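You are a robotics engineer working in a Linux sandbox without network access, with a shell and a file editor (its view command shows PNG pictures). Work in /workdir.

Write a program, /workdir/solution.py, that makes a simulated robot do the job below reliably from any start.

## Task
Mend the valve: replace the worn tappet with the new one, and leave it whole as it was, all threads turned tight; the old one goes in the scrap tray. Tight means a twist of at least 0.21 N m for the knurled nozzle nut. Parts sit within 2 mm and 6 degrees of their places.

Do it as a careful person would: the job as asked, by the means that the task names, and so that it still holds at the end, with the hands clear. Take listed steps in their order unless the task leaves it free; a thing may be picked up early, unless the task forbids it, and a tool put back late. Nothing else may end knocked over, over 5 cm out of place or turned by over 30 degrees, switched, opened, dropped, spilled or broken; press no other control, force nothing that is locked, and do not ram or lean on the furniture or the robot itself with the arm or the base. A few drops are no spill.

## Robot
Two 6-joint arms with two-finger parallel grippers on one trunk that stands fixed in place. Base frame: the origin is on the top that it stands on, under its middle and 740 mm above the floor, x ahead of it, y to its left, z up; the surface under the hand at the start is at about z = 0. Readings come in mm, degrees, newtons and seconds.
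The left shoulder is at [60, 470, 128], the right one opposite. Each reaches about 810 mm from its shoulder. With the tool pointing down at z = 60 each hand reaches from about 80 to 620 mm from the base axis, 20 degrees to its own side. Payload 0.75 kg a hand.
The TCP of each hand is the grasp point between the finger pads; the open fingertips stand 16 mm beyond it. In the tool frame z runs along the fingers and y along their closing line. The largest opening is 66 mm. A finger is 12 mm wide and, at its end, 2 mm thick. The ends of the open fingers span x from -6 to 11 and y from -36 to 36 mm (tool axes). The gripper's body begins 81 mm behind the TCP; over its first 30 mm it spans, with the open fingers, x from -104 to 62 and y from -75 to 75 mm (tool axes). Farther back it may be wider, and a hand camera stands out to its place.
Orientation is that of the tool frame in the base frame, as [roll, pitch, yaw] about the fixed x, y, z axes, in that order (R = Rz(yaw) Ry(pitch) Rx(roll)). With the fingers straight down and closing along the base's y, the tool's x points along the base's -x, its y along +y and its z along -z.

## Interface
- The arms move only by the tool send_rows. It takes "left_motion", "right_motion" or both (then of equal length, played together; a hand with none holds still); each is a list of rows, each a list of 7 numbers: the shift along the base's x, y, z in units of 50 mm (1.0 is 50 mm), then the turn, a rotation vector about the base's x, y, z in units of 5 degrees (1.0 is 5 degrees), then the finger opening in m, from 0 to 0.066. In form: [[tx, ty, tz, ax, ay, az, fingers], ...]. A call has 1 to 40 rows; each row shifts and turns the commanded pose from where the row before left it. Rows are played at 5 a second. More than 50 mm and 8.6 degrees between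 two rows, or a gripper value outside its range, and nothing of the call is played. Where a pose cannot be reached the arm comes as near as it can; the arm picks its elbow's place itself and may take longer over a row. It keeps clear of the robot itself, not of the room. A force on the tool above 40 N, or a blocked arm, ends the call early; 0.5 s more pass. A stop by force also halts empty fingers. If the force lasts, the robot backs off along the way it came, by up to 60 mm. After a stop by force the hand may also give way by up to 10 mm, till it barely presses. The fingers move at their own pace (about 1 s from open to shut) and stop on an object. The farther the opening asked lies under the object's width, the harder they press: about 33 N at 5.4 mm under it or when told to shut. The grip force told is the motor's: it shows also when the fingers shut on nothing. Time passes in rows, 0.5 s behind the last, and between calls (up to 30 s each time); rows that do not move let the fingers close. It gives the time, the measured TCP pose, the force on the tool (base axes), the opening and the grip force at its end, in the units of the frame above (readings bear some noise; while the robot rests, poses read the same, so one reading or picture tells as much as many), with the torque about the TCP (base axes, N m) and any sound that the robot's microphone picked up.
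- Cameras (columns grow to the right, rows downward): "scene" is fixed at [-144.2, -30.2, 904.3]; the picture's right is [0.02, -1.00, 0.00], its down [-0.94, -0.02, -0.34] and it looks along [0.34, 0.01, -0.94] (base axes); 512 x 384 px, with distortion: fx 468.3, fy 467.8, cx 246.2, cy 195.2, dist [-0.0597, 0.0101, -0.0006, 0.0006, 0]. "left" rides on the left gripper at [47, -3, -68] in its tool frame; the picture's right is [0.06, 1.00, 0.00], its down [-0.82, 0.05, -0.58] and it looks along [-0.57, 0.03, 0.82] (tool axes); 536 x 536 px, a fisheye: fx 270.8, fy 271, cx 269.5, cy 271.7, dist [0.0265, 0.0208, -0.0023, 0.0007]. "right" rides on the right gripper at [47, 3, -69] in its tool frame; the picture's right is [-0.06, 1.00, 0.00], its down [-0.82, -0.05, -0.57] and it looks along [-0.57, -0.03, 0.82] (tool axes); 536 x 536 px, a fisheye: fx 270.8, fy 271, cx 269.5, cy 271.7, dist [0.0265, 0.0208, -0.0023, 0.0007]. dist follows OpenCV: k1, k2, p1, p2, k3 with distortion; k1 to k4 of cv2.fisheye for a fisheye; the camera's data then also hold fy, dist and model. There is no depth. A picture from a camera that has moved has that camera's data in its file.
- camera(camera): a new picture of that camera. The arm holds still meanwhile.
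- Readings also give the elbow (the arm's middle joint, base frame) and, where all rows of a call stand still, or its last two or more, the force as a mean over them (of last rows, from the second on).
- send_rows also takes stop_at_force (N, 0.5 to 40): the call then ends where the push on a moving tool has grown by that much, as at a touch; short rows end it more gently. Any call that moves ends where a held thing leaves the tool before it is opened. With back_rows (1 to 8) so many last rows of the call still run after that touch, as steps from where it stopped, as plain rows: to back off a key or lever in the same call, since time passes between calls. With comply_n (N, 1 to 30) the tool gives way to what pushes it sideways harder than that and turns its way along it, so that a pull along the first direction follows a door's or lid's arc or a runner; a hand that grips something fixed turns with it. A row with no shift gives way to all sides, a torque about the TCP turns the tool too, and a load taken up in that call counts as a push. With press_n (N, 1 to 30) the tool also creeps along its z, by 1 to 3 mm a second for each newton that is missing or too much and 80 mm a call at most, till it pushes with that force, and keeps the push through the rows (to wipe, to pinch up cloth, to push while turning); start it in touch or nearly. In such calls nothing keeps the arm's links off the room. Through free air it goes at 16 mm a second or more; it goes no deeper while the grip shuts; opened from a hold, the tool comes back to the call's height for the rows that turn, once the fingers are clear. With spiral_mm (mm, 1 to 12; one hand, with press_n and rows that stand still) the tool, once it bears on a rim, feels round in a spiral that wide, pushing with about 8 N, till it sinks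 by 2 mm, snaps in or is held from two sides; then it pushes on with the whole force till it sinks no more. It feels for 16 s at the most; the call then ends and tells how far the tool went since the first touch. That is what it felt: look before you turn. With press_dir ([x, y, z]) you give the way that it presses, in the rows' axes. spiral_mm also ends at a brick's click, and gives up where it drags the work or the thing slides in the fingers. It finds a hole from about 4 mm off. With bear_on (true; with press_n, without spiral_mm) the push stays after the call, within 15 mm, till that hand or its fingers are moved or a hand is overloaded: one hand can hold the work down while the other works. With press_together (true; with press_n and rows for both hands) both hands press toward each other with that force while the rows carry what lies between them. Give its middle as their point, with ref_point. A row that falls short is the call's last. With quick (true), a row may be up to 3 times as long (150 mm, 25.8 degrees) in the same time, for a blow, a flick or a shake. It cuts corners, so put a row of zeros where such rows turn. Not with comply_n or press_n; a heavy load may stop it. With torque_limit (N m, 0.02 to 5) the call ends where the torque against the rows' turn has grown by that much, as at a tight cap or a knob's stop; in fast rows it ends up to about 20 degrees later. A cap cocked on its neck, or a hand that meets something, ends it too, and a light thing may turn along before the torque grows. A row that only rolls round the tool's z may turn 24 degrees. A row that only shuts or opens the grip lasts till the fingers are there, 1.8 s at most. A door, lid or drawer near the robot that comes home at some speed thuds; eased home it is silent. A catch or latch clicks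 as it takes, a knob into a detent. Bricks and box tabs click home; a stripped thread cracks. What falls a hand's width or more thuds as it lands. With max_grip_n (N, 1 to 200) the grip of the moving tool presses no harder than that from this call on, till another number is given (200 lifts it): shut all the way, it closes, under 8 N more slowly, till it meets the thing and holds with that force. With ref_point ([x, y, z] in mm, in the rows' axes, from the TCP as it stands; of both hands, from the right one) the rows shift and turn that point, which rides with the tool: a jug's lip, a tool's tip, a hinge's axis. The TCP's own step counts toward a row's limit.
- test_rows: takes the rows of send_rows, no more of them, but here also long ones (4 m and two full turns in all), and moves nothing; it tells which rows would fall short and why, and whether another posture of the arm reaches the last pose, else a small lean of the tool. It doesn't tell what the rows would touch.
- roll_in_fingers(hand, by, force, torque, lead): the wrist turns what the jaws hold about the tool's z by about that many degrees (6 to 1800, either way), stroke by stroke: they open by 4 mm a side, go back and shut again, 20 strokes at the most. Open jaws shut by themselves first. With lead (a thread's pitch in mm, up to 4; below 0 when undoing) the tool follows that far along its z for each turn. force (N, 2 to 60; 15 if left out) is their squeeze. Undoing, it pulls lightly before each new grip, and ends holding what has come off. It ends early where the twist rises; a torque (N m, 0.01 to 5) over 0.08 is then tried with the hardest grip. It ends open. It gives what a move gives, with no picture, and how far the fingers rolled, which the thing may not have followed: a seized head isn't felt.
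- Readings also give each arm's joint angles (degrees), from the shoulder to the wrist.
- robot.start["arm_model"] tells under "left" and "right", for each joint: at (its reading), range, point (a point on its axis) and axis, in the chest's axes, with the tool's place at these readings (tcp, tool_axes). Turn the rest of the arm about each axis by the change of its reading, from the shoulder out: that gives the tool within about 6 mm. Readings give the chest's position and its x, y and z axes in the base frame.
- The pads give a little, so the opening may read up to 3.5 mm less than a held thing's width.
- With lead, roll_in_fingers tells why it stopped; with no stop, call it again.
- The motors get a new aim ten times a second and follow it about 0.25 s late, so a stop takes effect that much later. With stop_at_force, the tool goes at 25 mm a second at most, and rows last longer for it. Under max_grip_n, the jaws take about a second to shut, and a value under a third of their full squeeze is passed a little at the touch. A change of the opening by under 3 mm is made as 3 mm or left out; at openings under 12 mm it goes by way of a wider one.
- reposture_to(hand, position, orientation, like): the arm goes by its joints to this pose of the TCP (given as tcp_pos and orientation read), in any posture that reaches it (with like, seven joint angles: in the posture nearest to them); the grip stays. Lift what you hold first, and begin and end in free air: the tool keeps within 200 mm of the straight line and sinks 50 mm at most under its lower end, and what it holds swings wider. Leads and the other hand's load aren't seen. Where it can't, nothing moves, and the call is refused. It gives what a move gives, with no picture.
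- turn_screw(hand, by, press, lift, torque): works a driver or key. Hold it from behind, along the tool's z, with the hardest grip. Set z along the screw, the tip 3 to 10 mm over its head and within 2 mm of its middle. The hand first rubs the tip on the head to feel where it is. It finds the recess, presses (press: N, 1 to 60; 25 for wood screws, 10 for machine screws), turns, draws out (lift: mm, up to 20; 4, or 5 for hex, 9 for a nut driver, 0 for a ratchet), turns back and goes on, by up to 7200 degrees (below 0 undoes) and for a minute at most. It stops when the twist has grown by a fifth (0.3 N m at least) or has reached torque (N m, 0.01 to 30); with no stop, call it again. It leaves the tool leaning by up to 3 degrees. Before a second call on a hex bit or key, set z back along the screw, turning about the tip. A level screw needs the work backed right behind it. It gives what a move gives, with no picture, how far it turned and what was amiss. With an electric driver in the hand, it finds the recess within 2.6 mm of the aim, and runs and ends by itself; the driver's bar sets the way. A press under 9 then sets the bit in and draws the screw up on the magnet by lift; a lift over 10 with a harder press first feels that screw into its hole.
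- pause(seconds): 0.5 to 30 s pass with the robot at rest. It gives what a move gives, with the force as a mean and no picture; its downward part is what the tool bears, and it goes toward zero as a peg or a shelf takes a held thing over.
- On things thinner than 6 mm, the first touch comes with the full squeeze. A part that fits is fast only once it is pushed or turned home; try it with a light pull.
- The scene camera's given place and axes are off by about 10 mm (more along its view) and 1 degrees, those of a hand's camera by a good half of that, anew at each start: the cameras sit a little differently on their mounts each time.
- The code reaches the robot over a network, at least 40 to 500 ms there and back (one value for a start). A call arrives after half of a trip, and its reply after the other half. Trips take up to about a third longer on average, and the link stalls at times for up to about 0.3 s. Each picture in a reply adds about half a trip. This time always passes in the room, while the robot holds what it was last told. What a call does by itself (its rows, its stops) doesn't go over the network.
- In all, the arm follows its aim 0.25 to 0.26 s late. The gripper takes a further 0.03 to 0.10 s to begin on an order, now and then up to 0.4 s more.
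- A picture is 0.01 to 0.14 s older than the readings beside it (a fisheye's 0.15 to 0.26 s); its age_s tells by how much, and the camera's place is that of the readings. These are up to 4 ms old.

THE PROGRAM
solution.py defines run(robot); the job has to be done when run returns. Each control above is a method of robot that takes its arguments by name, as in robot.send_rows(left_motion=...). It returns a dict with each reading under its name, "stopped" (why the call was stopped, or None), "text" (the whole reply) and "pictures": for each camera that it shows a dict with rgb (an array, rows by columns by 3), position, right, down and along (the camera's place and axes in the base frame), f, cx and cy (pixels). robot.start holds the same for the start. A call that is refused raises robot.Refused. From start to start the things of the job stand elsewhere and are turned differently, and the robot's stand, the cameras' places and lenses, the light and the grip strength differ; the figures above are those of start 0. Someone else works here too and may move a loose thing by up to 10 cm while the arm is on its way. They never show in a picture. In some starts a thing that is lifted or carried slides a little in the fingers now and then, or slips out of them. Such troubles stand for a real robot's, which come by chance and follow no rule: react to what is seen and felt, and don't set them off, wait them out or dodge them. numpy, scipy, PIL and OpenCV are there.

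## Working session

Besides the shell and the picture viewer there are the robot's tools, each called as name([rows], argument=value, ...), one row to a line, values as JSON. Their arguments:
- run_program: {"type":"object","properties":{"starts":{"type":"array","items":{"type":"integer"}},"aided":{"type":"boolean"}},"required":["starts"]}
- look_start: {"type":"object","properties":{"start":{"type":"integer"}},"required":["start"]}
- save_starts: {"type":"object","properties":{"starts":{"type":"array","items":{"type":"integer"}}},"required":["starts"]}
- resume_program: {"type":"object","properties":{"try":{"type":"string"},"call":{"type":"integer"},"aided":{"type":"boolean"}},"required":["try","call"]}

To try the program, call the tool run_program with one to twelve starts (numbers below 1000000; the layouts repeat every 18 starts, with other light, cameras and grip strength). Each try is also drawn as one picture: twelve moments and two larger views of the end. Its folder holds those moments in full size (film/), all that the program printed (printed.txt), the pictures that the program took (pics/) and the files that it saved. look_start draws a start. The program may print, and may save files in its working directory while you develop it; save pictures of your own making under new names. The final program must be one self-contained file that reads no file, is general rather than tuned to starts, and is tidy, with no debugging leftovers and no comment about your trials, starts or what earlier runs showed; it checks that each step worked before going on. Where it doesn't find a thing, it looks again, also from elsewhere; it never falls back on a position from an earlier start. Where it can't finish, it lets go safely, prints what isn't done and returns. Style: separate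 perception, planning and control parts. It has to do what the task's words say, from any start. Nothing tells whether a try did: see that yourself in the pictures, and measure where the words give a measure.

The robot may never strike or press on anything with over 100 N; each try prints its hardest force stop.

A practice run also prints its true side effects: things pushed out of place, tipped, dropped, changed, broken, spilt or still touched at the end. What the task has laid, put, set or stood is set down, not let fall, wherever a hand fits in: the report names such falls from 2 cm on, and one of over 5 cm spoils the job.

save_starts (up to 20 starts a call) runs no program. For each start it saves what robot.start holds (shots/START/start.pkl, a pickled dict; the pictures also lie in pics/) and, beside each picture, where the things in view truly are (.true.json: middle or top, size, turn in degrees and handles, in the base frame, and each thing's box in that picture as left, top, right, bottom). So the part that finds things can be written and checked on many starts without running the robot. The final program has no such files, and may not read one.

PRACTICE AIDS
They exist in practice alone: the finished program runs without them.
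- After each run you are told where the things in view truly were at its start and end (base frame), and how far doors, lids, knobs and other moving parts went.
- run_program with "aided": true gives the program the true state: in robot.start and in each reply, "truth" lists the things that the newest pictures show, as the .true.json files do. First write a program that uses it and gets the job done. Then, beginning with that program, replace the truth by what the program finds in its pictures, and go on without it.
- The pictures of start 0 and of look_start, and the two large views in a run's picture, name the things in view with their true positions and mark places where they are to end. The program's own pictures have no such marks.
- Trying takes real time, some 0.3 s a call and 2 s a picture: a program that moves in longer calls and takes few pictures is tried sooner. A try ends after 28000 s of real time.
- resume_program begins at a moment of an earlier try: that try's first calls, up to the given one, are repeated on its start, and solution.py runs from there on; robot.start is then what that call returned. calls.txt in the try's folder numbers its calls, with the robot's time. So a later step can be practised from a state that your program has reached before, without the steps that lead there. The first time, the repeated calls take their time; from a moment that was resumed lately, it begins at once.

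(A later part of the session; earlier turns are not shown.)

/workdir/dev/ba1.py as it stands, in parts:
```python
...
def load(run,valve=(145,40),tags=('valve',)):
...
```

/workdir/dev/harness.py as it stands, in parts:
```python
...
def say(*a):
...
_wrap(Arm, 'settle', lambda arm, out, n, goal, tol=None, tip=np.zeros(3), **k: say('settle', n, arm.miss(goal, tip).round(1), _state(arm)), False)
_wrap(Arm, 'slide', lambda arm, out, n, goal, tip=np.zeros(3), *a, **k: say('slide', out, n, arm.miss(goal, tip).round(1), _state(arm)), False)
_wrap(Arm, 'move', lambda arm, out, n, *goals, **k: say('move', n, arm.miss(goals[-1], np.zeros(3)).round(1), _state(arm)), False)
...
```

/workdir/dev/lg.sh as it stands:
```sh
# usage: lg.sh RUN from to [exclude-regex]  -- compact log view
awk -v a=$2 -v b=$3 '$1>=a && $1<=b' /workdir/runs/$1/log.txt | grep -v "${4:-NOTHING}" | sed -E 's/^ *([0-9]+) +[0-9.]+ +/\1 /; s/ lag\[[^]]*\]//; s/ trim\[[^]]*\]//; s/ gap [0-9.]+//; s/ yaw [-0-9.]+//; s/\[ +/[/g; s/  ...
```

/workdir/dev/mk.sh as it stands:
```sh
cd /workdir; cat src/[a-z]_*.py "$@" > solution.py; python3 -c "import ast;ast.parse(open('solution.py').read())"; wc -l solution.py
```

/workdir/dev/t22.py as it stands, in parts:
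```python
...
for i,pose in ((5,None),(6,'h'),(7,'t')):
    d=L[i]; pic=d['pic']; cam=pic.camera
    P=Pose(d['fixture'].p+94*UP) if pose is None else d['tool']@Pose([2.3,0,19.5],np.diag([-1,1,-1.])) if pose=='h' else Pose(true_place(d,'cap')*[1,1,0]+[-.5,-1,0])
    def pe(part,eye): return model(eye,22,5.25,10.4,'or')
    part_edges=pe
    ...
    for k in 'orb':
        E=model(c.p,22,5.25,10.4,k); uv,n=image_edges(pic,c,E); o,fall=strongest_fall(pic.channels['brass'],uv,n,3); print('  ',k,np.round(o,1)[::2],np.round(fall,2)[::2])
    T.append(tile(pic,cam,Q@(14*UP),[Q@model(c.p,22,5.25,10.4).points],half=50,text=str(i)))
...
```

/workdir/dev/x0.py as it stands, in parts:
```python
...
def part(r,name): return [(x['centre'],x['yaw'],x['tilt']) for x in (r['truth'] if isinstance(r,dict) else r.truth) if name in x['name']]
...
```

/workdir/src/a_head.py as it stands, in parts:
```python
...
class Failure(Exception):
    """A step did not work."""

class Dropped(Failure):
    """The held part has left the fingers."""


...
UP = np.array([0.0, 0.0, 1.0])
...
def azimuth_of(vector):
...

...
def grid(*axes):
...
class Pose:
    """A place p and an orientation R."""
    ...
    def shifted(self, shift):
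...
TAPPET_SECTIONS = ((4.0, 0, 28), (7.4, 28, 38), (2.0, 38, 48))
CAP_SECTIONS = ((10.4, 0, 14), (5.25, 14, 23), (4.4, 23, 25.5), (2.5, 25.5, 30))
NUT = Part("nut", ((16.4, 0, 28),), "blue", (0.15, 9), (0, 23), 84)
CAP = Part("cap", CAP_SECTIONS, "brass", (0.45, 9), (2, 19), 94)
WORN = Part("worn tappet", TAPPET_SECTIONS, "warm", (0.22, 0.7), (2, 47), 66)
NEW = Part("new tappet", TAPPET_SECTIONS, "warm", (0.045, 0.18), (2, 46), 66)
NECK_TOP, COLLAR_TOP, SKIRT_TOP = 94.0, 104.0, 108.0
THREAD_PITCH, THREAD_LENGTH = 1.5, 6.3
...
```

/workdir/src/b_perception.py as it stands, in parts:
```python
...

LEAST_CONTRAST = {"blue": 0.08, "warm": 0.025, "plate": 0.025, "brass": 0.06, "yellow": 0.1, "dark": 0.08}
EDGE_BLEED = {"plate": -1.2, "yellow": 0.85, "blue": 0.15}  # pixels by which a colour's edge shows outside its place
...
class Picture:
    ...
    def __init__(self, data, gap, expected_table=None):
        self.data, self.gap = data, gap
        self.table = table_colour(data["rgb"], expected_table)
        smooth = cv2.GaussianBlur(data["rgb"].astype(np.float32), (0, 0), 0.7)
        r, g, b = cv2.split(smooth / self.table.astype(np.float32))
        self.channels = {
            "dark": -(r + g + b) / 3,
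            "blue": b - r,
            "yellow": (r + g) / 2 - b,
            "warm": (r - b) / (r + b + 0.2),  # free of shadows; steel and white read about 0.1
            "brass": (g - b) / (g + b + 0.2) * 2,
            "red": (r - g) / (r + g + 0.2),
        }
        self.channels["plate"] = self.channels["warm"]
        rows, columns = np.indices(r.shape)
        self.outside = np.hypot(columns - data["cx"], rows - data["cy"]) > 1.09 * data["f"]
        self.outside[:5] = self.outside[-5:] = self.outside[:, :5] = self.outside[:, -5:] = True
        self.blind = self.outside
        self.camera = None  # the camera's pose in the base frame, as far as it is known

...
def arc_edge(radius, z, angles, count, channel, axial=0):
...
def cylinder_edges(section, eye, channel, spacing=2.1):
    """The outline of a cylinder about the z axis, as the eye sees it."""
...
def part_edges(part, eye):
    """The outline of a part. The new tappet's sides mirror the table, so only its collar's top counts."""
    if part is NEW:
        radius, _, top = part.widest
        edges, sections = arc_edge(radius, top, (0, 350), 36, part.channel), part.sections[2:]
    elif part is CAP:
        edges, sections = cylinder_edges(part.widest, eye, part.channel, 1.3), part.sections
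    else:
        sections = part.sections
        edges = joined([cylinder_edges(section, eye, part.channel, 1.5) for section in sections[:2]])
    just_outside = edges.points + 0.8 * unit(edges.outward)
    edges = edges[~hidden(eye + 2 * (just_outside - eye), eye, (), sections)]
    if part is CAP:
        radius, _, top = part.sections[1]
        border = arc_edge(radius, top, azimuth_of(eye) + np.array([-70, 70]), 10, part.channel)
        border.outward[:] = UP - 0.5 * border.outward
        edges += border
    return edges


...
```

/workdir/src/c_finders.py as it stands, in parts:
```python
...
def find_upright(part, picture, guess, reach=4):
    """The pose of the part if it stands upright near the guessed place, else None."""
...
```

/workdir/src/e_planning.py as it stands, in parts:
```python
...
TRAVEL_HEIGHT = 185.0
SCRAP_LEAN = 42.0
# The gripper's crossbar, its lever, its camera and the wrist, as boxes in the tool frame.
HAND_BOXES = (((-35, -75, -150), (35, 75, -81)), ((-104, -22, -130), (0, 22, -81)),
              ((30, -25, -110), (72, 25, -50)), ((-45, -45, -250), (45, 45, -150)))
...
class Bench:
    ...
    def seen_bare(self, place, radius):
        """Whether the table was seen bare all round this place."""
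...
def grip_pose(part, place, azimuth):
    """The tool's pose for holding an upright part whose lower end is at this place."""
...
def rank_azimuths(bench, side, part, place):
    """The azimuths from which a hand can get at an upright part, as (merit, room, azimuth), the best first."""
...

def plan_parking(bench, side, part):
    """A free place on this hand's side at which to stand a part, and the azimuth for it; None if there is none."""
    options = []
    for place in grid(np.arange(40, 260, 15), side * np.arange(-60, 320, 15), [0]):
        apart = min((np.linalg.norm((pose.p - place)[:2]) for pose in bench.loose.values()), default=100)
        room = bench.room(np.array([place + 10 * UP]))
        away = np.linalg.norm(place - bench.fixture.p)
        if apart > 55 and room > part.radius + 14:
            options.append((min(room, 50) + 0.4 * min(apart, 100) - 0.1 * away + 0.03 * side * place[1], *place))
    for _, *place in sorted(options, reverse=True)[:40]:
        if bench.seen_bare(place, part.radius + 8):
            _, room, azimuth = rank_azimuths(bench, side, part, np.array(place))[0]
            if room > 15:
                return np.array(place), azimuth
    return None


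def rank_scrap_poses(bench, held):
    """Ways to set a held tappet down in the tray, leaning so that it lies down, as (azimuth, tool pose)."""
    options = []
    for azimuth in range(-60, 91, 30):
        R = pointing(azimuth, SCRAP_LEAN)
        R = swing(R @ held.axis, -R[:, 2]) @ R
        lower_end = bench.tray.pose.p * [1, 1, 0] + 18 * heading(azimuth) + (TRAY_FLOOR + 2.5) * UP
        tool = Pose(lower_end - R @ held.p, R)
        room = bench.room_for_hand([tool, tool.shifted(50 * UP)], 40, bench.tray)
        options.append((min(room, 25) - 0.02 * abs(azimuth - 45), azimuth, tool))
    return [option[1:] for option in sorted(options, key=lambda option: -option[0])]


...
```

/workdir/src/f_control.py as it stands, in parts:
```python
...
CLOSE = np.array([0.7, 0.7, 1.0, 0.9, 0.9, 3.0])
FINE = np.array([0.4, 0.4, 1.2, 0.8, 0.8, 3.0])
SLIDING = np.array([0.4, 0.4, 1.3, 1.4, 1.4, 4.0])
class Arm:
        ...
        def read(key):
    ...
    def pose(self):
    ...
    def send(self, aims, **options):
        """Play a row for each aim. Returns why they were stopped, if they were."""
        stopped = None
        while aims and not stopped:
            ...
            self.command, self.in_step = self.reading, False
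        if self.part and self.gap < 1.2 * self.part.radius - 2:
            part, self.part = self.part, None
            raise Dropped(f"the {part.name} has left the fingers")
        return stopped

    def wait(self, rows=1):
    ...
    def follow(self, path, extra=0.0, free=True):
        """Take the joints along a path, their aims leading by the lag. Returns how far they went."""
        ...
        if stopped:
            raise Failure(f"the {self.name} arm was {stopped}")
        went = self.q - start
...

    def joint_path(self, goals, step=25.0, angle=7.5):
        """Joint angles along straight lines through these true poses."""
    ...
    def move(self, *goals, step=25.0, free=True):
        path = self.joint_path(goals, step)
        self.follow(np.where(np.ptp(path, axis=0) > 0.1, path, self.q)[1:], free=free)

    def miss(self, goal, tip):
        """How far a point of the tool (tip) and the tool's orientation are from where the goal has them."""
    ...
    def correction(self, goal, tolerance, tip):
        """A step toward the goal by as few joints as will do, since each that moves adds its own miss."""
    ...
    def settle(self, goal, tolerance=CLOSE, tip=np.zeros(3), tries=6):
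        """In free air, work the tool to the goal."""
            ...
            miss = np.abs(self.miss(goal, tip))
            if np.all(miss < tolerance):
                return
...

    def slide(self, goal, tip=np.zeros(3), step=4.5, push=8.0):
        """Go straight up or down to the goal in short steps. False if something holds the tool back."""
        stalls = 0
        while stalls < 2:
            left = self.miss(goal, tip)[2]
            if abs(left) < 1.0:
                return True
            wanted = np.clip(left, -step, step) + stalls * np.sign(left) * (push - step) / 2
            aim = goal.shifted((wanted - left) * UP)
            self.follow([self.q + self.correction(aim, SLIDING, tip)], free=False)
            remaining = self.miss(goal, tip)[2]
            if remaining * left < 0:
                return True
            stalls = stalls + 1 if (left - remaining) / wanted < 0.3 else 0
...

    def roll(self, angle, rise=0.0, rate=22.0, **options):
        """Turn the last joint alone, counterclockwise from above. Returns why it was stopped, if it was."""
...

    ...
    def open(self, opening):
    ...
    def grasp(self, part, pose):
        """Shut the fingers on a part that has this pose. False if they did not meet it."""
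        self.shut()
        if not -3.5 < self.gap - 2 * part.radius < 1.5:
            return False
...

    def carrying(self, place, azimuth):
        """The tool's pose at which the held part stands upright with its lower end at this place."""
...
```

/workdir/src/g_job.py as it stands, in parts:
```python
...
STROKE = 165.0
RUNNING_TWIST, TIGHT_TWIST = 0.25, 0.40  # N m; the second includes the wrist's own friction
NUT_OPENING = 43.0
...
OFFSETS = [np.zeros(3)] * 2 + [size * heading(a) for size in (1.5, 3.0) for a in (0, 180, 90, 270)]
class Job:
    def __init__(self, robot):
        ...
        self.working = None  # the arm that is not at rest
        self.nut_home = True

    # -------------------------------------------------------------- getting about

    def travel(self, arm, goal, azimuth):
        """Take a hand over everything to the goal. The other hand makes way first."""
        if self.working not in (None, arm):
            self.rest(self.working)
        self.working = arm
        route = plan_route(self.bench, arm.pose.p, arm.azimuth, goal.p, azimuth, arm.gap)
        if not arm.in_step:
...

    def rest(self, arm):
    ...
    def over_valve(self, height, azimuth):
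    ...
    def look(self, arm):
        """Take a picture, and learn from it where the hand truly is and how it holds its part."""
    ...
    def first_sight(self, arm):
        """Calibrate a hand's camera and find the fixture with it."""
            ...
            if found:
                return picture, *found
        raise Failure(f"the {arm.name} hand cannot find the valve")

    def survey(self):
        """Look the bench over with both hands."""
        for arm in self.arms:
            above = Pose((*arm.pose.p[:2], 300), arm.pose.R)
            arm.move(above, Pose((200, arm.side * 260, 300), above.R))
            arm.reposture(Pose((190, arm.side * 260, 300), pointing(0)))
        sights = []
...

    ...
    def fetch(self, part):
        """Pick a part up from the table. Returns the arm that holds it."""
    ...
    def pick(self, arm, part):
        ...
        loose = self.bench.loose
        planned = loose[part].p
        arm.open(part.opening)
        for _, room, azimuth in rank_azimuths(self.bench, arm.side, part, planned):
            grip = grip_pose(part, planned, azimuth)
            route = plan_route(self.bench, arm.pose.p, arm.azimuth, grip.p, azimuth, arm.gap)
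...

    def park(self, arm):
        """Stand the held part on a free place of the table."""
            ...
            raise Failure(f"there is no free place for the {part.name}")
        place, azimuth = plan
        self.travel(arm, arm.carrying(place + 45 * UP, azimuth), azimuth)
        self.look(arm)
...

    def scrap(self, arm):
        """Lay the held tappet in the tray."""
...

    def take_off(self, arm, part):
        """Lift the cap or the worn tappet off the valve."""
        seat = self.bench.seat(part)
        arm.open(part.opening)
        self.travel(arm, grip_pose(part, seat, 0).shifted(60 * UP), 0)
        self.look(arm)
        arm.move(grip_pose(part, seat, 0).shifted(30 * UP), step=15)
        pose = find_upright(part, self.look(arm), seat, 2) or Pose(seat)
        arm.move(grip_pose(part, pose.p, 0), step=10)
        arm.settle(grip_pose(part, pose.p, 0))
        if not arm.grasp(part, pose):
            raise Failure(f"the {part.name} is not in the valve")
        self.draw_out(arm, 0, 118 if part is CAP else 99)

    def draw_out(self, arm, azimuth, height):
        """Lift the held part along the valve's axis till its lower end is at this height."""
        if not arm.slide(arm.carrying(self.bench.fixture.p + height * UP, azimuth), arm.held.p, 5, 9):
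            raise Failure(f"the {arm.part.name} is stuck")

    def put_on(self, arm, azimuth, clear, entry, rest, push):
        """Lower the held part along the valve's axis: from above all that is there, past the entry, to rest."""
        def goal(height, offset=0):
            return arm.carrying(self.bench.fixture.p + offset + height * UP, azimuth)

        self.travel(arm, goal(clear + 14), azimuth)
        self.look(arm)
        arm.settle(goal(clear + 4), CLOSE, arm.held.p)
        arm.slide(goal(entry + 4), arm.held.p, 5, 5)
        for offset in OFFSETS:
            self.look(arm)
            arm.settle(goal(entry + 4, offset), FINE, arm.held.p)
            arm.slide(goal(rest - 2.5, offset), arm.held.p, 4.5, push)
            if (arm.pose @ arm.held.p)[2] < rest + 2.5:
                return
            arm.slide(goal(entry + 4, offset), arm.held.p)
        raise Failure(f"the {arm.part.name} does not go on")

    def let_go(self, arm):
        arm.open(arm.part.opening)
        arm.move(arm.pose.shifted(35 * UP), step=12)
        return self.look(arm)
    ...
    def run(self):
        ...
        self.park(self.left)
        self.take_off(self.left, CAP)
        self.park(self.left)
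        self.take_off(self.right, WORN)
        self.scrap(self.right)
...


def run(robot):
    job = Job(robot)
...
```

View /workdir/view/a.png

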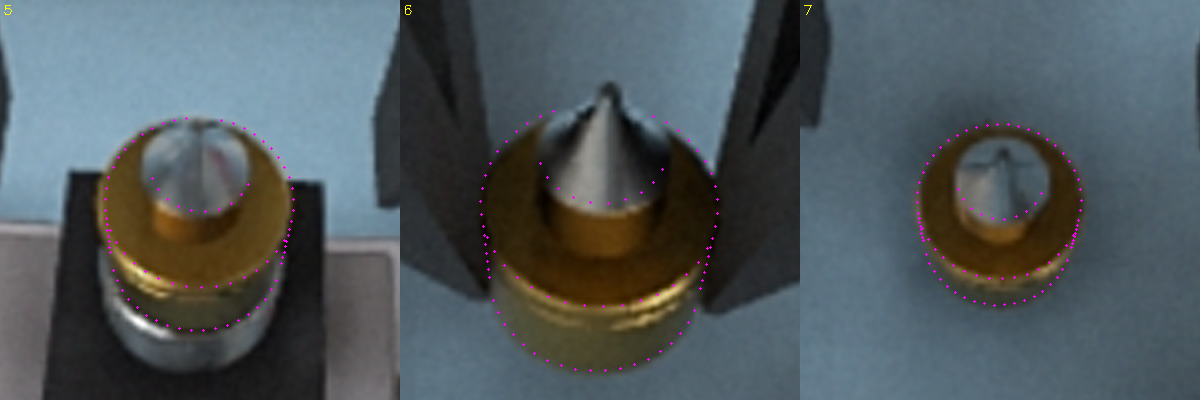

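```bash
cd /workdir && sed -i "s/'brass'/'gold'/g; s/d=L\[i\]; pic=d\['pic'\];/d=L[i]; pic=d['pic']; pic.channels['gold']=-pic.channels['blue']; LEAST_CONTRAST['gold']=.06;/; s/model(eye,22,5.25,10.4,'or')/model(eye,20.8,5.25,10.4,'ob')/; s/model(c.p,22/model(c.p,20.8/g; s/^show(T)/    T.append(tile(pic,cam,Q@(14*UP),[],half=50,ch='gold',gain=150))\nshow(T[::2]+T[1::2])/" dev/t22.py && python3 dev/t22.py
```

```text
5 [ 1.14  0.09  0.37  0.   -0.   -0.  ] 39 0.582089552238806
   o [-3.  -3.8  3.5  3.5  3.4 -0.5 -0.3 -1.3 -4.  -3.9  0.8  0.6  0.4 -0.3 -0.   0.7  0.6 -0.2 -0.2  0.3  0.8  1.1 -0.6  0.   0.6 -1.1  0.1  0.9  1.1] [0.39 0.   0.16 0.19 0.09 0.05 0.04 0.04 0.   0.   0.32 0.33 0.26 0.21 0.17 0.1  0.12 0.19 0.21 0.24 0.32 0.36 0.22 0.28 0.3  0.31 0.32 0.32 0.37]
   r [1.5 2.  4.  4.  1.6 1.6 1.6 1.2] [0.33 0.35 0.   0.   0.08 0.19 0.23 0.24]
   b [-1.2  0.3 -0.2  0.4 -1.2] [0.19 0.3  0.28 0.09 0.11]
6 [ 0.17  0.17  0.03  0.01  0.   -0.  ] 24 0.6666666666666666
   o [-0.8 -0.1  0.1  0.1  0.1  0.2  0.2 -0.  -0.2 -4.   0.1 -1.2 -2.3 -1.8  1.2 -0.4 -0.7 -1.4 -1.5 -1.3 -1.2 -2.5 -0.6 -0.7 -4.  -2.2 -1.5 -1.6] [0.13 0.15 0.17 0.19 0.18 0.17 0.14 0.11 0.09 0.   0.06 0.05 0.14 0.11 0.04 0.02 0.14 0.14 0.11 0.11 0.11 0.32 0.16 0.1  0.   0.18 0.14 0.14]
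   r [-1.2  1.2  1.5  1.4  1.5  1.6  2.3  1.9] [0.13 0.18 0.22 0.16 0.21 0.2  0.44 0.16]
   b [-0.4  2.3  0.6  0.5 -0.2] [0.13 0.02 0.16 0.32 0.04]
7 [-0.64 -0.94  0.26 -0.   -0.   -0.  ] 54 0.7605633802816901
   o [-0.9 -2.4 -3.3 -4.  -0.  -4.  -4.  -4.  -2.1 -0.9  0.2  0.2  0.  -0.   0.   0.   0.1  0.2  0.1 -0.  -0.2  0.1  0.9  1.1  0.1  0.4  0.5  0.1  0.5  0.7  1.1] [0.28 0.31 0.31 0.   0.12 0.   0.   0.   0.41 0.33 0.2  0.22 0.18 0.21 0.2  0.16 0.19 0.19 0.19 0.21 0.23 0.2  0.24 0.31 0.26 0.23 0.21 0.27 0.27 0.28 0.29]
   r [1.  1.7 2.1 1.9 2.4 1.4 2.1 1.4] [0.29 0.28 0.32 0.3  0.24 0.28 0.42 0.27]
   b [ 0.9 -0.3 -0.4 -0.1 -1.7] [0.07 0.15 0.39 0.37 0.14]
```

View /workdir/view/a.png

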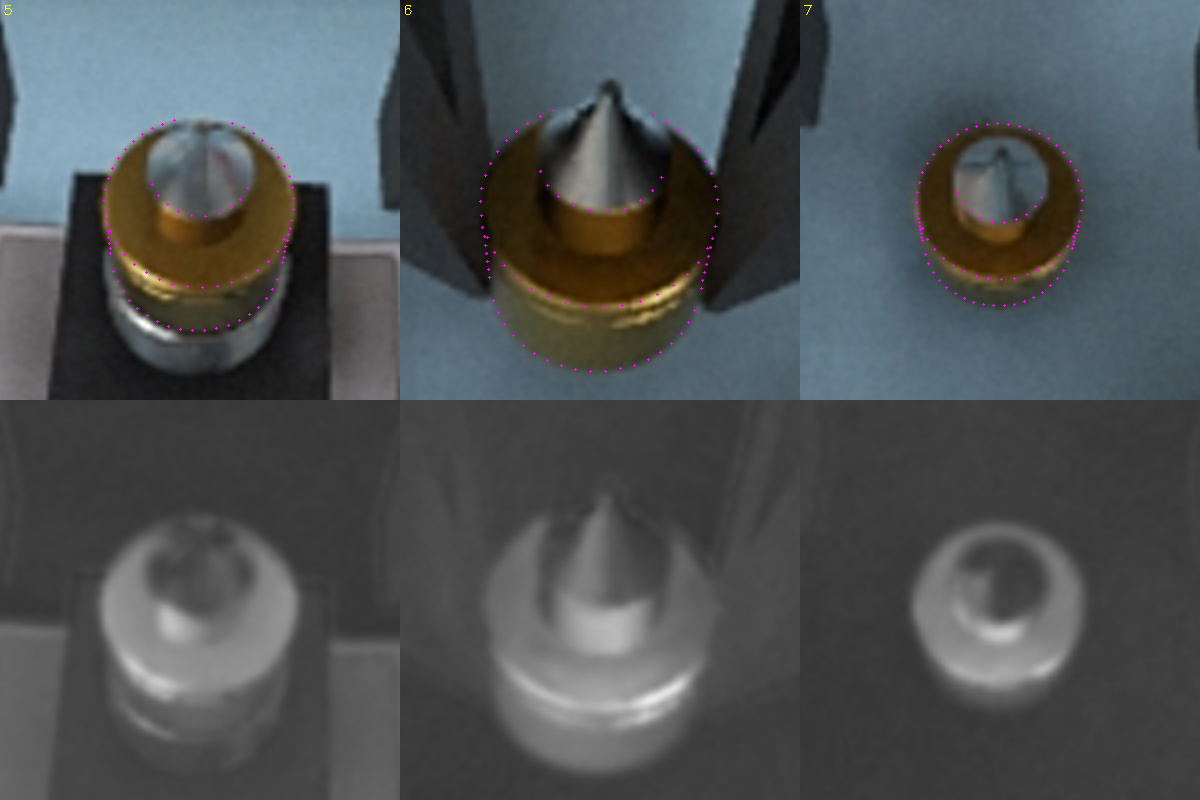

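```bash
cd /workdir && python3 - <<'E'
def sub(f,*pairs):
    s=open(f).read()
    for a,b in pairs:
        assert s.count(a)==1,(f,a,s.count(a)); s=s.replace(a,b)
    open(f,'w').write(s)
open('dev/sub.py','w').write('''def sub(f,*pairs):
    f='/workdir/src/'+f if '/' not in f else f
    s=open(f).read()
    for a,b in pairs:
        assert s.count(a)==1,(f,a,s.count(a)); s=s.replace(a,b)
    open(f,'w').write(s)
def cut(f,a,b,new):
    f='/workdir/src/'+f if '/' not in f else f
    s=open(f).read(); assert s.count(a)==1,(f,a,s.count(a)); i=s.index(a); j=s.index(b,i) if b else len(s)
    open(f,'w').write(s[:i]+new+s[j:])
''')
exec(open('dev/sub.py').read())
sub('a_head.py',("(5.25, 14, 23), (4.4, 23, 25.5), (2.5, 25.5, 30))","(5.25, 14, 20.8), (4.2, 20.8, 24), (2.3, 24, 30))"))
sub('b_perception.py',('"brass": 0.06,','"gold": 0.06,'),('''            "yellow": (r''','''            "gold": r - b,
            "yellow": (r'''),
('cylinder_edges(part.widest, eye, part.channel, 1.3)','cylinder_edges(part.widest, eye, "gold", 1.3)'),
('''        radius, _, top = part.sections[1]
        border = arc_edge(radius, top, azimuth_of(eye) + np.array([-70, 70]), 10, part.channel)
        border.outward[:] = UP - 0.5 * border.outward
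        edges += border
''','''        radius, shoulder, top = part.sections[1]
        near_side = azimuth_of(eye) + np.array([-65, 65])
        border = arc_edge(radius, top, near_side, 10, "gold")
        border.outward[:] = UP - 0.5 * border.outward
        edges += border + arc_edge(part.radius, shoulder - 1, near_side, 14, "gold")
'''))
sub('f_control.py',('''        path = self.joint_path(goals, step)
''','''        """Go through the goals, easing into the last so that the joints do not run past it."""
        path = self.joint_path(goals, step)
        path = np.vstack([path[:-1], path[-2] + np.outer([0.55, 0.85, 1], path[-1] - path[-2])])
'''),('''            if np.all(miss < tolerance):''','''            if np.all(miss < tolerance * [1, 1, 1, 1.8, 1.8, 1]):'''))
cut('e_planning.py','def plan_parking','def rank_scrap_poses','''def plan_parking(bench, side, part):
    """A free place at which this hand can stand a part, as (merit, place, azimuth); None if there is none."""
    options = []
    for place in grid(np.arange(40, 260, 15), side * np.arange(-60, 320, 15), [0]):
        apart = min((np.linalg.norm((pose.p - place)[:2]) for pose in bench.loose.values()), default=100)
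        room = bench.room(np.array([place + 10 * UP]))
        away = np.linalg.norm(place - bench.fixture.p)
        stretch = max(np.linalg.norm(place - SHOULDER * [1, side, 0]) - 420, 0)
        if apart > 55 and room > part.radius + 14:
            options.append((min(room, 50) + 0.4 * min(apart, 100) - 0.1 * away - 0.2 * stretch, *place))
    for merit, *place in sorted(options, reverse=True)[:40]:
        if bench.seen_bare(place, part.radius + 8):
            _, room, azimuth = rank_azimuths(bench, side, part, np.array(place))[0]
            if room > 15:
                return merit, np.array(place), azimuth
    return None


''')
sub('e_planning.py',('SCRAP_LEAN = 42.0\n','SCRAP_LEAN = 42.0\nSHOULDER = np.array([60, 470, 128])\n'))
sub('g_job.py',('''    def travel(self, arm, goal, azimuth):
        """Take a hand over everything to the goal. The other hand makes way first."""
        if self.working not in (None, arm):
            self.rest(self.working)
        self.working = arm
''','''    def make_way_for(self, arm):
        if self.working not in (None, arm):
            self.rest(self.working)
        self.working = arm

    def travel(self, arm, goal, azimuth):
        """Take a hand over everything to the goal."""
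        self.make_way_for(arm)
'''),('''        planned = loose[part].p
        arm.open(part.opening)
''','''        planned = loose[part].p
        self.make_way_for(arm)
        arm.open(part.opening)
'''),('''        place, azimuth = plan
        self.travel(arm, arm.carrying(place + 45 * UP, azimuth), azimuth)''','''        _, place, azimuth = plan
        self.travel(arm, arm.carrying(place + 45 * UP, azimuth), azimuth)'''),
('''        self.take_off(self.left, CAP)
        self.park(self.left)
''','''        arm = max(self.arms, key=lambda arm: (plan_parking(self.bench, arm.side, CAP) or [-np.inf])[0])
        self.take_off(arm, CAP)
        self.park(arm)
'''),('''        for arm in self.arms:
            sights.append((arm.q, *self.first_sight(arm)))
            sights[-1] = (arm.q, *sights[-1][1:])
''','''        for arm in self.arms:
            sights.append(self.first_sight(arm))
'''),("                return picture, *found","                return arm.q, picture, *found"))
E
sh dev/mk.sh dev/harness.py
```

```text
1562 solution.py
```

run_program(starts=[0,3], aided=true)

```text
start 0: the program ran to its end; ended at 154 s after 87 calls; force stops 0; side effects: none; picture: runs/028_start0/film.png
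truly, at the start (base frame, mm): new tappet middle [193.0, 190.0, 24.0], turned 178.0 degrees; brass nozzle cap middle [145.0, 40.0, 109.0], turned -90.0 degrees; knurled nozzle nut middle [145.0, 40.0, 98.0], turned -90.0 degrees; scrap tray top [135.0, -210.0, 4.0], turned -90.0 degrees; leaflet middle [368.0, -22.0, 133.0], turned -87.0 degrees; tappet block middle [135.0, 240.0, 17.0], turned -90.0 degrees; scrap tray middle [135.0, -210.0, 11.0], turned -90.0 degrees; seal kit carton middle [395.0, 500.0, 43.0], turned -94.0 degrees
truly, at the end (base frame, mm): new tappet middle [193.0, 190.0, 24.0], turned 178.0 degrees; brass nozzle cap middle [145.0, 40.0, 109.0], turned -90.0 degrees; knurled nozzle nut middle [145.0, 40.0, 104.0], turned 113.0 degrees; scrap tray top [135.0, -210.0, 4.0], turned -90.0 degrees; tappet block middle [135.0, 240.0, 17.0], turned -90.0 degrees; leaflet middle [368.0, -22.0, 133.0], turned -87.0 degrees; scrap tray middle [135.0, -210.0, 11.0], turned -90.0 degrees
Not done: the nut has left the fingers.

start 3: the program ran to its end; ended at 205 s after 120 calls; force stops 0; side effects: none; picture: runs/028_start3/film.png
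truly, at the start (base frame, mm): new tappet middle [191.0, 129.0, 24.0], turned 151.0 degrees; brass nozzle cap middle [145.0, 40.0, 109.0], turned -90.0 degrees; knurled nozzle nut middle [145.0, 40.0, 98.0], turned -90.0 degrees; scrap tray top [135.0, -210.0, 4.0], turned -90.0 degrees; leaflet middle [366.0, -30.0, 133.0], turned -90.0 degrees; tappet block middle [135.0, 240.0, 17.0], turned -90.0 degrees; scrap tray middle [135.0, -210.0, 11.0], turned -90.0 degrees; seal kit carton middle [395.0, 500.0, 43.0], turned -94.0 degrees
truly, at the end (base frame, mm): new tappet middle [191.0, 129.0, 24.0], turned 151.0 degrees; brass nozzle cap middle [140.0, -86.0, 15.0], turned -90.0 degrees; knurled nozzle nut middle [53.0, 95.0, 14.0], turned -135.0 degrees; worn tappet middle [145.0, 40.0, 90.0], turned -90.0 degrees; scrap tray top [135.0, -210.0, 4.0], turned -90.0 degrees; tappet block middle [135.0, 240.0, 17.0], turned -90.0 degrees; leaflet middle [366.0, -30.0, 133.0], turned -90.0 degrees; scrap tray middle [135.0, -210.0, 11.0], turned -90.0 degrees; seal kit carton middle [395.0, 500.0, 43.0], turned -94.0 degrees
Not done: the worn tappet is not in the valve.
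```

```bash
cd /workdir; n=$(grep -n "fetch cap" runs/028_start0/log.txt | head -1 | awk '{print $1}' | cut -d: -f2); grep "fetch cap" runs/028_start0/log.txt; W=170 sh dev/lg.sh 028_start0 $(grep "fetch cap" runs/028_start0/log.txt | head -1 | awk '{print $1}') 400 "move\|reach" | head -120
```

```text
awk: warning: escape sequence `\|' treated as plain `|'
```

```bash
cd /workdir && W=250 sh dev/lg.sh 028_start0 74 90;  echo; W=220 sh dev/lg.sh 028_start3 110 130
```

```text
74 roll 165 l F[-0.3 -0.8 1.4] T0.02 tcp[143.9 39.4 112.8] tilt[0.4 1.] az80 | nut low[144.0 39.5 90.3] tilt 2.1 true-est[1.2 1.0 -0.3] truetilt 2
75 step l F[0.4 -3.2 -4.3] T0.0 tcp[144.1 39.4 116.] tilt[0.4 0.7] az80 | nut low[144.2 39.4 93.5] tilt 1.8 true-est[1.0 1.0 -0.5] truetilt 2
76 step l F[1.1 -3.9 -2.5] T0.02 tcp[144.3 39.4 119.3] tilt[0.5 0.4] az80 | nut low[144.4 39.3 96.9] tilt 1.5 true-est[0.8 1.1 0.1] truetilt 2
77 step l F[0.5 -3.3 -3.1] T0.01 tcp[144.1 39.6 120.2] tilt[0.4 0.3] az80 | nut low[144.2 39.4 97.8] tilt 1.4 true-est[1.0 0.9 0.2] truetilt 2
78 step l F[0.3 -1.6 -3.4] T-0.03 tcp[144.0 40.0 120.5] tilt[0.5 0.4] az80 | nut low[144.1 39.9 98.1] tilt 1.5 true-est[1.1 1.5 -0.1] truetilt 2
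79 step l F[0.9 -2.9 -3.3] T0.02 tcp[143.9 39.7 121.] tilt[0.4 0.3] az80 | nut low[144.0 39.5 98.6] tilt 1.4 true-est[1.2 1.8 0.4] truetilt 2
79 slide False 5 [0.0 -0.3 0.7 0.8 0.0 0.5] l F[0.9 -2.9 -3.3] T0.02 tcp[143.9 39.7 121.] tilt[0.4 0.3] az80 | nut low[144.0 39.5 98.6] tilt 1.4 true-est[1.2 1.8 0.4] truetilt 2
80 step l F[0.0 0.3 1.9] T-0.02 tcp[144.1 39.0 118.5] tilt[0.4 0.3] az80 | nut low[144.2 38.8 96.1] tilt 1.4 true-est[0.9 1.5 -0.1] truetilt 2
81 step l F[-0.6 4.7 -0.7] T0.01 tcp[144.3 38.9 113.3] tilt[0.3 1.] az80 | nut low[144.3 39.0 90.8] tilt 2.1 true-est[0.8 1.5 0.2] truetilt 2
81 slide True 2 [-0.4 0.5 -0.5 -0.0 -0.1 0.2] l F[-0.6 4.7 -0.7] T0.01 tcp[144.3 38.9 113.3] tilt[0.3 1.] az80 | nut low[144.3 39.0 90.8] tilt 2.1 true-est[0.8 1.5 0.2] truetilt 2
83 roll -165 l F[0.0 3.0 0.0] T-0.02 tcp[144.8 38.3 113.] tilt[0.3 0.9] az-85
85 settle 2 [-0.0 -0.3 0.2 -1.5 0.4 -1.] l F[0.8 1.6 0.6] T0.04 tcp[145.0 40.3 113.1] tilt[0.4 1.5] az-84
86 grasp True l F[-1.2 2.2 -0.6] T0.0 tcp[144.7 40.2 113.2] tilt[0.5 1.5] az-84 | nut low[145.0 40.0 90.3] tilt 0.6 true-est[0.2 0.0 -0.3] truetilt 0 [-0.8 0.0 22.9]
87 !! STOPPED stopped in row 10 (left hand): the held thing left the tool; the commanded pose is now the measured one
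87 !! EXTRA {'stopped in row 10 (left hand)': 'the held thing left the tool; the commanded pose is now the measured one'}
87 raises Dropped('the nut has left the fingers')
87 END {'new tappet': ([193.0 190.0 24.0] 0) 'cap': ([145.0 40.0 109.0] 0) 'nut': ([145.0 40.0 104.0] 0)}

110 step r F[-1.5 -6.0 10.5] T0.01 tcp[141.6 -85.8 19.7] tilt[0.5 -0.3] az0 | cap low[139.8 -85.9 0.8] tilt 0.2 true-est[0.2 -0.2 -0.8] truetilt 0
110 slide False 4 [-0.3 -1.3 -3.8 0.2 -0.0 -0.4] r F[-1.5 -6.0 10.5] T0.01 tcp[141.6 -85.8 19.7] tilt[0.5 -0.3] az0 | cap low[139.8 -85.9 0.8] tilt 0.2 true-est[0.2 -0.2 -0.8] truetilt 0
112 move 1 [0.3 -0.4 0.5 -0.1 -0.1 0.] r F[0.3 0.5 -4.3] T-0.04 tcp[141.4 -89.6 62.8] tilt[0.1 -1.3] az1
113 look #7 [-0.02 -6.94 1.29 0.93 0.51 0.14] 45 0.9 r F[0.3 0.5 -4.3] T-0.04 tcp[141.0 -90.0 62.9] tilt[0.1 -1.3] az1
113 fit cap [-0.4 -0.6 0.7 0.0 -0.0 -0.] 61 0.72
113 spot cap True [139.4 -86.5 0.] (array([140. -86. 15.]) 0)
113 take_off right worn tappet
115 move 1 [-0.1 1.1 -4.6 -0.3 0.1 -0.] r F[2.1 8.9 3.1] T0.02 tcp[147.1 38.8 177.6] tilt[0.1 0.3] az0
116 look #8 [-0.1 -0.24 -0.42 0.06 -0.13 0.05] 110 0.92 r F[2.1 8.9 3.1] T0.02 tcp[147.0 38.3 177.5] tilt[0.1 0.2] az0
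117 move 1 [-0.5 1.3 0.6 0.3 0.2 -0.1] r F[0.3 1.2 3.4] T0.03 tcp[147.4 38.7 142.4] tilt[0.2 -0.3] az0
118 look #9 [-0.86 -0.14 0.3 0.04 -0.32 0.03] 103 0.89 r F[0.3 1.2 3.4] T0.03 tcp[147.3 38.3 142.5] tilt[0.1 -0.3] az0
118 fit worn tappet [0.5 -0.1 0.0 0.0 0.0 0.] 31 0.62
119 move 1 [0.2 0.5 0.4 -0.1 0.1 -0.1] r F[1.4 1.3 3.2] T0.05 tcp[147.3 39.3 112.6] tilt[0.1 0.1] az0
119 settle 0 [0.2 0.5 0.4 -0.1 0.1 -0.1] r F[1.4 1.3 3.2] T0.05 tcp[147.3 39.3 112.6] tilt[0.1 0.1] az0
120 grasp False r F[-1.0 -3.2 3.1] T0.01 tcp[146.3 40.6 111.8] tilt[-0.2 0.3] az0 None
120 raises Failure('the worn tappet is not in the valve')
120 END {'new tappet': ([191.0 129.0 24.0] 0) 'cap': ([140.0 -86.0 15.0] 0) 'nut': ([53.0 95.0 14.0] 0) 'worn tappet': ([145.0 40.0 90.0] 0)}
```

```bash
cd /workdir && python3 - <<'E'
import pickle
C,S=pickle.load(open('/workdir/runs/028_start0/calls.pkl','rb'))
for c in C[-3:]: r=c[2]; print(r['t'],r['left_finger_gap'],r['left_finger_force'],r['left_tcp_pos'],r['left_orientation'],r['left_ft_force'],r['left_wrist_torque'])
print(C[-1][2]['text'][:200])
C,S=pickle.load(open('/workdir/runs/028_start3/calls.pkl','rb'))
print([(c[2]['right_finger_gap'],c[2]['right_finger_force']) for c in C[-30:] if 'right_finger_gap' in c[2]])
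E
grep grasp runs/028_start3/log.txt | cut -c1-90; ls runs/028_start0/film
```

```text
149.1 42.8 0.2 [144.8, 35.8, 110.5] [176.6, -0.9, 93.8] [0.8, 1.6, 0.6] [0.13, 0.09, 0.04]
150.7 30.9 32.8 [144.5, 35.6, 110.6] [176.5, -0.9, 93.7] [-1.2, 2.2, -0.6] [-0.04, 0.11, 0.0]
153.7 0.0 24.8 [118.8, 31.4, 111.3] [180.0, 2.5, -163.9] [-0.3, 0.0, -0.2] [-0.11, -0.06, 0.0]
t: 153.7
left_tcp_pos: [118.8, 31.4, 111.3]
left_orientation: [180.0, 2.5, -163.9]
left_ft_force: [-0.3, 0.0, -0.2]
left_wrist_torque: [-0.11, -0.06, 0.0]
left_finger_gap: 0.0
left_finger_force: 24.8

[(36.1, 0.0), (36.1, 0.1), (36.1, 0.0), (36.1, 0.0), (20.1, 32.8), (20.1, 33.3), (20.1, 33.5), (20.1, 33.1), (20.1, 33.2), (20.1, 32.6), (20.1, 32.7), (20.1, 33.1), (20.1, 33.1), (20.1, 33.0), (20.1, 32.8), (20.1, 32.8), (20.1, 33.0), (33.8, 0.0), (36.1, 0.0), (30.0, 0.1), (30.0, 0.1), (30.0, 0.1), (30.0, 0.1), (21.3, 33.1)]
 25   44.0    grasp True l F[-1.2, 3.6, 1.7] T0.01 gap 31.5 lag[ 0.4  1.   0.1 -0.2 -0.5] 
 30   53.0    grasp True l F[1.6, -8.6, 0.4] T-0.03 gap 31.2 lag[ 0.4 -0.9  0.1 -0.3 -0. ]
 36   62.9    grasp True l F[-1.3, 4.1, -0.1] T0.01 gap 31.5 lag[-0.2  0.5 -0.2  0.4 -0.5]
 41   71.8    grasp True l F[0.8, -0.4, -0.5] T-0.07 gap 31.5 lag[ 0.4  0.2 -0.1  1.   1.6
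 45   80.1    grasp True l F[0.8, -2.0, 1.3] T0.02 gap 31.5 lag[ 0.5  0.2 -0.1  0.7 -0.5] 
 50   89.1    grasp True l F[0.6, -2.4, 1.6] T0.03 gap 31.5 lag[ 0.6  0.1 -0.1 -1.4 -0.9] 
 54   97.2    grasp True l F[-0.8, 3.2, -0.4] T0.06 gap 31.2 lag[-0.8  0.1 -0.1  0.5 -0.1]
 58  105.3    grasp True l F[0.2, 1.6, -0.1] T-0.01 gap 31.9 lag[-0.8  0.3 -0.6  0.5  0.8]
 62  113.4    grasp True l F[-1.1, 3.4, -0.6] T0.04 gap 31.2 lag[-0.4  0.2 -0.4 -0.   0.5]
 67  122.6    grasp True l F[1.4, -4.5, 2.6] T-0.01 gap 31.9 lag[ 0.4  0.1 -0.   0.7  0. ]
 97  177.6    grasp True r F[1.0, -0.3, 4.9] T0.01 gap 20.1 lag[-0.3  0.9  1.3  1.7 -1.8] 
120  205.3    grasp False r F[-1.0, -3.2, 3.1] T0.01 gap 21.3 lag[-0.1  1.   0.4 -0.1  1.7
00_0s.png
01_12s.png
02_23s.png
03_40s.png
04_52s.png
05_64s.png
06_78s.png
07_91s.png
08_103s.png
09_122s.png
10_138s.png
11_154s.png
```

```bash
cd /workdir && python3 - <<'E'
exec(open('dev/sub.py').read())
sub('a_head.py',('(0.45, 9), (2, 19), 94)','(0.45, 9), (2, 20.5), 94)'),('(0.22, 0.7), (2, 47), 66)','(0.22, 0.7), (2, 48.5), 66)'),
('''class Dropped(Failure):
    """The held part has left the fingers."""
''','''class Setback(Failure):
    """A step did not work, but it may be tried again."""
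'''))
sub('f_control.py',('''        if self.part and self.gap < 1.2 * self.part.radius - 2:
            part, self.part = self.part, None
            raise Dropped(f"the {part.name} has left the fingers")''','''        if self.part and (self.gap < 1.2 * self.part.radius - 2 or "left the tool" in (stopped or "")):
            part, self.part = self.part, None
            raise Setback(f"the {part.name} has left the fingers")'''),
('raise Failure(f"the {self.name} arm was {stopped}")','raise Setback(f"the {self.name} arm was {stopped}")'),
('self.gap - 2 * part.radius < 1.5','self.gap - 2 * part.radius < 0.25'))
cut('f_control.py','    def slide(self','    def roll(self','''    def slide(self, goal, tip=np.zeros(3), step=4.5, push=8.0):
        """Go straight up or down toward the goal in short steps, as far as it goes. Returns what is left."""
        stalls, left = 0, self.miss(goal, tip)[2]
        way = np.sign(left)
        while stalls < 2 and left * way > 1.0:
            wanted = way * (min(abs(left), step) + stalls * (push - step) / 2)
            aim = goal.shifted((wanted - left) * UP)
            self.follow([self.q + self.correction(aim, SLIDING, tip)], free=False)
            before, left = left, self.miss(goal, tip)[2]
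            stalls = stalls + 1 if (before - left) / wanted < 0.3 else 0
        return left * way

''')
cut('g_job.py','    def take_off(self','def run(robot)','''    def take_off(self, arm, part):
        """Lift the cap or the worn tappet off the valve."""
        seat = self.bench.seat(part)
        arm.open(part.opening)
        self.travel(arm, grip_pose(part, seat, 0).shifted(60 * UP), 0)
        self.look(arm)
        arm.move(grip_pose(part, seat, 0).shifted(30 * UP), step=15)
        pose = find_upright(part, self.look(arm), seat, 2) or Pose(seat)
        for higher in (0, 2.5, -2.5):
            grip = grip_pose(part, pose.p + higher * UP, 0)
            arm.move(grip, step=10)
            arm.settle(grip)
            if arm.grasp(part, pose):
                return self.draw_out(arm, 0, 118 if part is CAP else 99)
            arm.open(part.opening)
        raise Setback(f"the {part.name} is not in the valve")

    def draw_out(self, arm, azimuth, height):
        """Lift the held part along the valve's axis till its lower end is at this height."""
        if arm.slide(arm.carrying(self.bench.fixture.p + height * UP, azimuth), arm.held.p, 5, 9) > 3:
            raise Setback(f"the {arm.part.name} is stuck")
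        self.valve.remove(arm.part)
        self.look(arm)

    def put_on(self, arm, azimuth, clear, entry, rest, push):
        """Lower the held part along the valve's axis: from above all that is there, past the entry, to rest."""
        def goal(height, offset=0):
            return arm.carrying(self.bench.fixture.p + offset + height * UP, azimuth)

        self.travel(arm, goal(clear + 14), azimuth)
        self.look(arm)
        arm.settle(goal(clear + 4), CLOSE, arm.held.p)
        arm.slide(goal(entry + 4), arm.held.p, 5, 5)
        for offset in OFFSETS:
            self.look(arm)
            arm.settle(goal(entry + 4, offset), FINE, arm.held.p)
            if arm.slide(goal(rest - 2.5, offset), arm.held.p, 4.5, push) < 5:
                return self.valve.append(arm.part)
            arm.slide(goal(entry + 4, offset), arm.held.p)
        raise Setback(f"the {arm.part.name} does not go on")

    def let_go(self, arm):
        arm.open(arm.part.opening)
        arm.move(arm.pose.shifted(35 * UP), step=12)
        return self.look(arm)

    def grip_nut(self, arm, azimuth, height):
        """With open fingers round the nut, turn to the azimuth and take hold of it."""
        place = self.bench.fixture.p + height * UP
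        arm.roll(azimuth - arm.azimuth)
        arm.settle(grip_pose(NUT, place, azimuth), tries=4)
        if not arm.grasp(NUT, Pose(place)):
            raise Setback("the nut is not on the valve")

    def unscrew(self, arm):
        low, high = sorted((-85 * arm.side, 80 * arm.side))
        rise = THREAD_PITCH * STROKE / 360
        arm.open(NUT_OPENING)
        self.travel(arm, self.over_valve(150, high), high)
        self.look(arm)
        arm.move(self.over_valve(145, 0), self.over_valve(140, low))
        self.look(arm)
        arm.move(self.over_valve(112, low), step=10)
        self.nut_home = False
        for _ in range(20):
            self.grip_nut(arm, low, NUT.seat + min(self.undone, THREAD_LENGTH))
            arm.roll(STROKE, rise, 12)
            self.undone += rise
            if self.undone > THREAD_LENGTH:
                start = arm.pose
                if arm.slide(start.shifted(10 * UP), push=7) < 4:
                    return self.draw_out(arm, high, 128)
                arm.slide(start, push=5)
            arm.open(NUT_OPENING)
        raise Failure("the nut does not come off")

    def screw_on(self, arm):
        low, high = sorted((-85 * arm.side, 80 * arm.side))
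        sink, height = THREAD_PITCH * STROKE / 360, NUT.seat + THREAD_LENGTH
        self.put_on(arm, high, 124, SKIRT_TOP, height, 9)
        for stroke in range(16):
            stopped = arm.roll(-STROKE, -sink - (3 if 0 < stroke < 3 else 0), 8, torque_limit=RUNNING_TWIST)
            arm.open(NUT_OPENING)
            height = max(height - sink, NUT.seat)
            if stopped:
                break
            self.grip_nut(arm, high, height)
        else:
            raise Failure("the nut does not tighten")
        self.tighten(arm)

    def tighten(self, arm):
        self.travel(arm, self.over_valve(145, 30), 30)
        self.look(arm)
        arm.move(self.over_valve(112, 30), step=10)
        self.grip_nut(arm, 30, NUT.seat)
        for _ in range(25):
            arm.roll(-2.5)
            arm.wait(2)
            if arm.twist > TIGHT_TWIST:
                break
        else:
            raise Failure("the nut is not tight")
        self.nut_home = True
        self.let_go(arm)

    # -------------------------------------------------------------- the steps in order

    def run(self):
        self.survey()
        self.unscrew(self.left)
        self.park(self.left)
        arm = max(self.arms, key=lambda arm: (plan_parking(self.bench, arm.side, CAP) or [-np.inf])[0])
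        self.take_off(arm, CAP)
        self.park(arm)
        self.take_off(self.right, WORN)
        self.scrap(self.right)
        arm = self.fetch(NEW)
        self.put_on(arm, -60 * arm.side, NECK_TOP, NECK_TOP, NEW.seat, 7)
        self.let_go(arm)
        arm = self.fetch(CAP)
        self.put_on(arm, 0, 114, COLLAR_TOP, CAP.seat, 5)
        self.let_go(arm)
        arm = self.fetch(NUT)
        self.screw_on(arm)
        self.rest(arm)


''')
sub('g_job.py',('''        self.nut_home = True

    # -------------------------------------------------------------- getting''','''        self.valve = [WORN, CAP, NUT]  # what is in and on the valve
        self.nut_home = True
        self.undone = 0.0  # how far the nut has been turned up its thread

    # -------------------------------------------------------------- getting'''))
sub('dev/harness.py',("say('slide', out, n,","say('slide', round(out, 1), n,"))
E
sh dev/mk.sh dev/harness.py
```

```text
1565 solution.py
```

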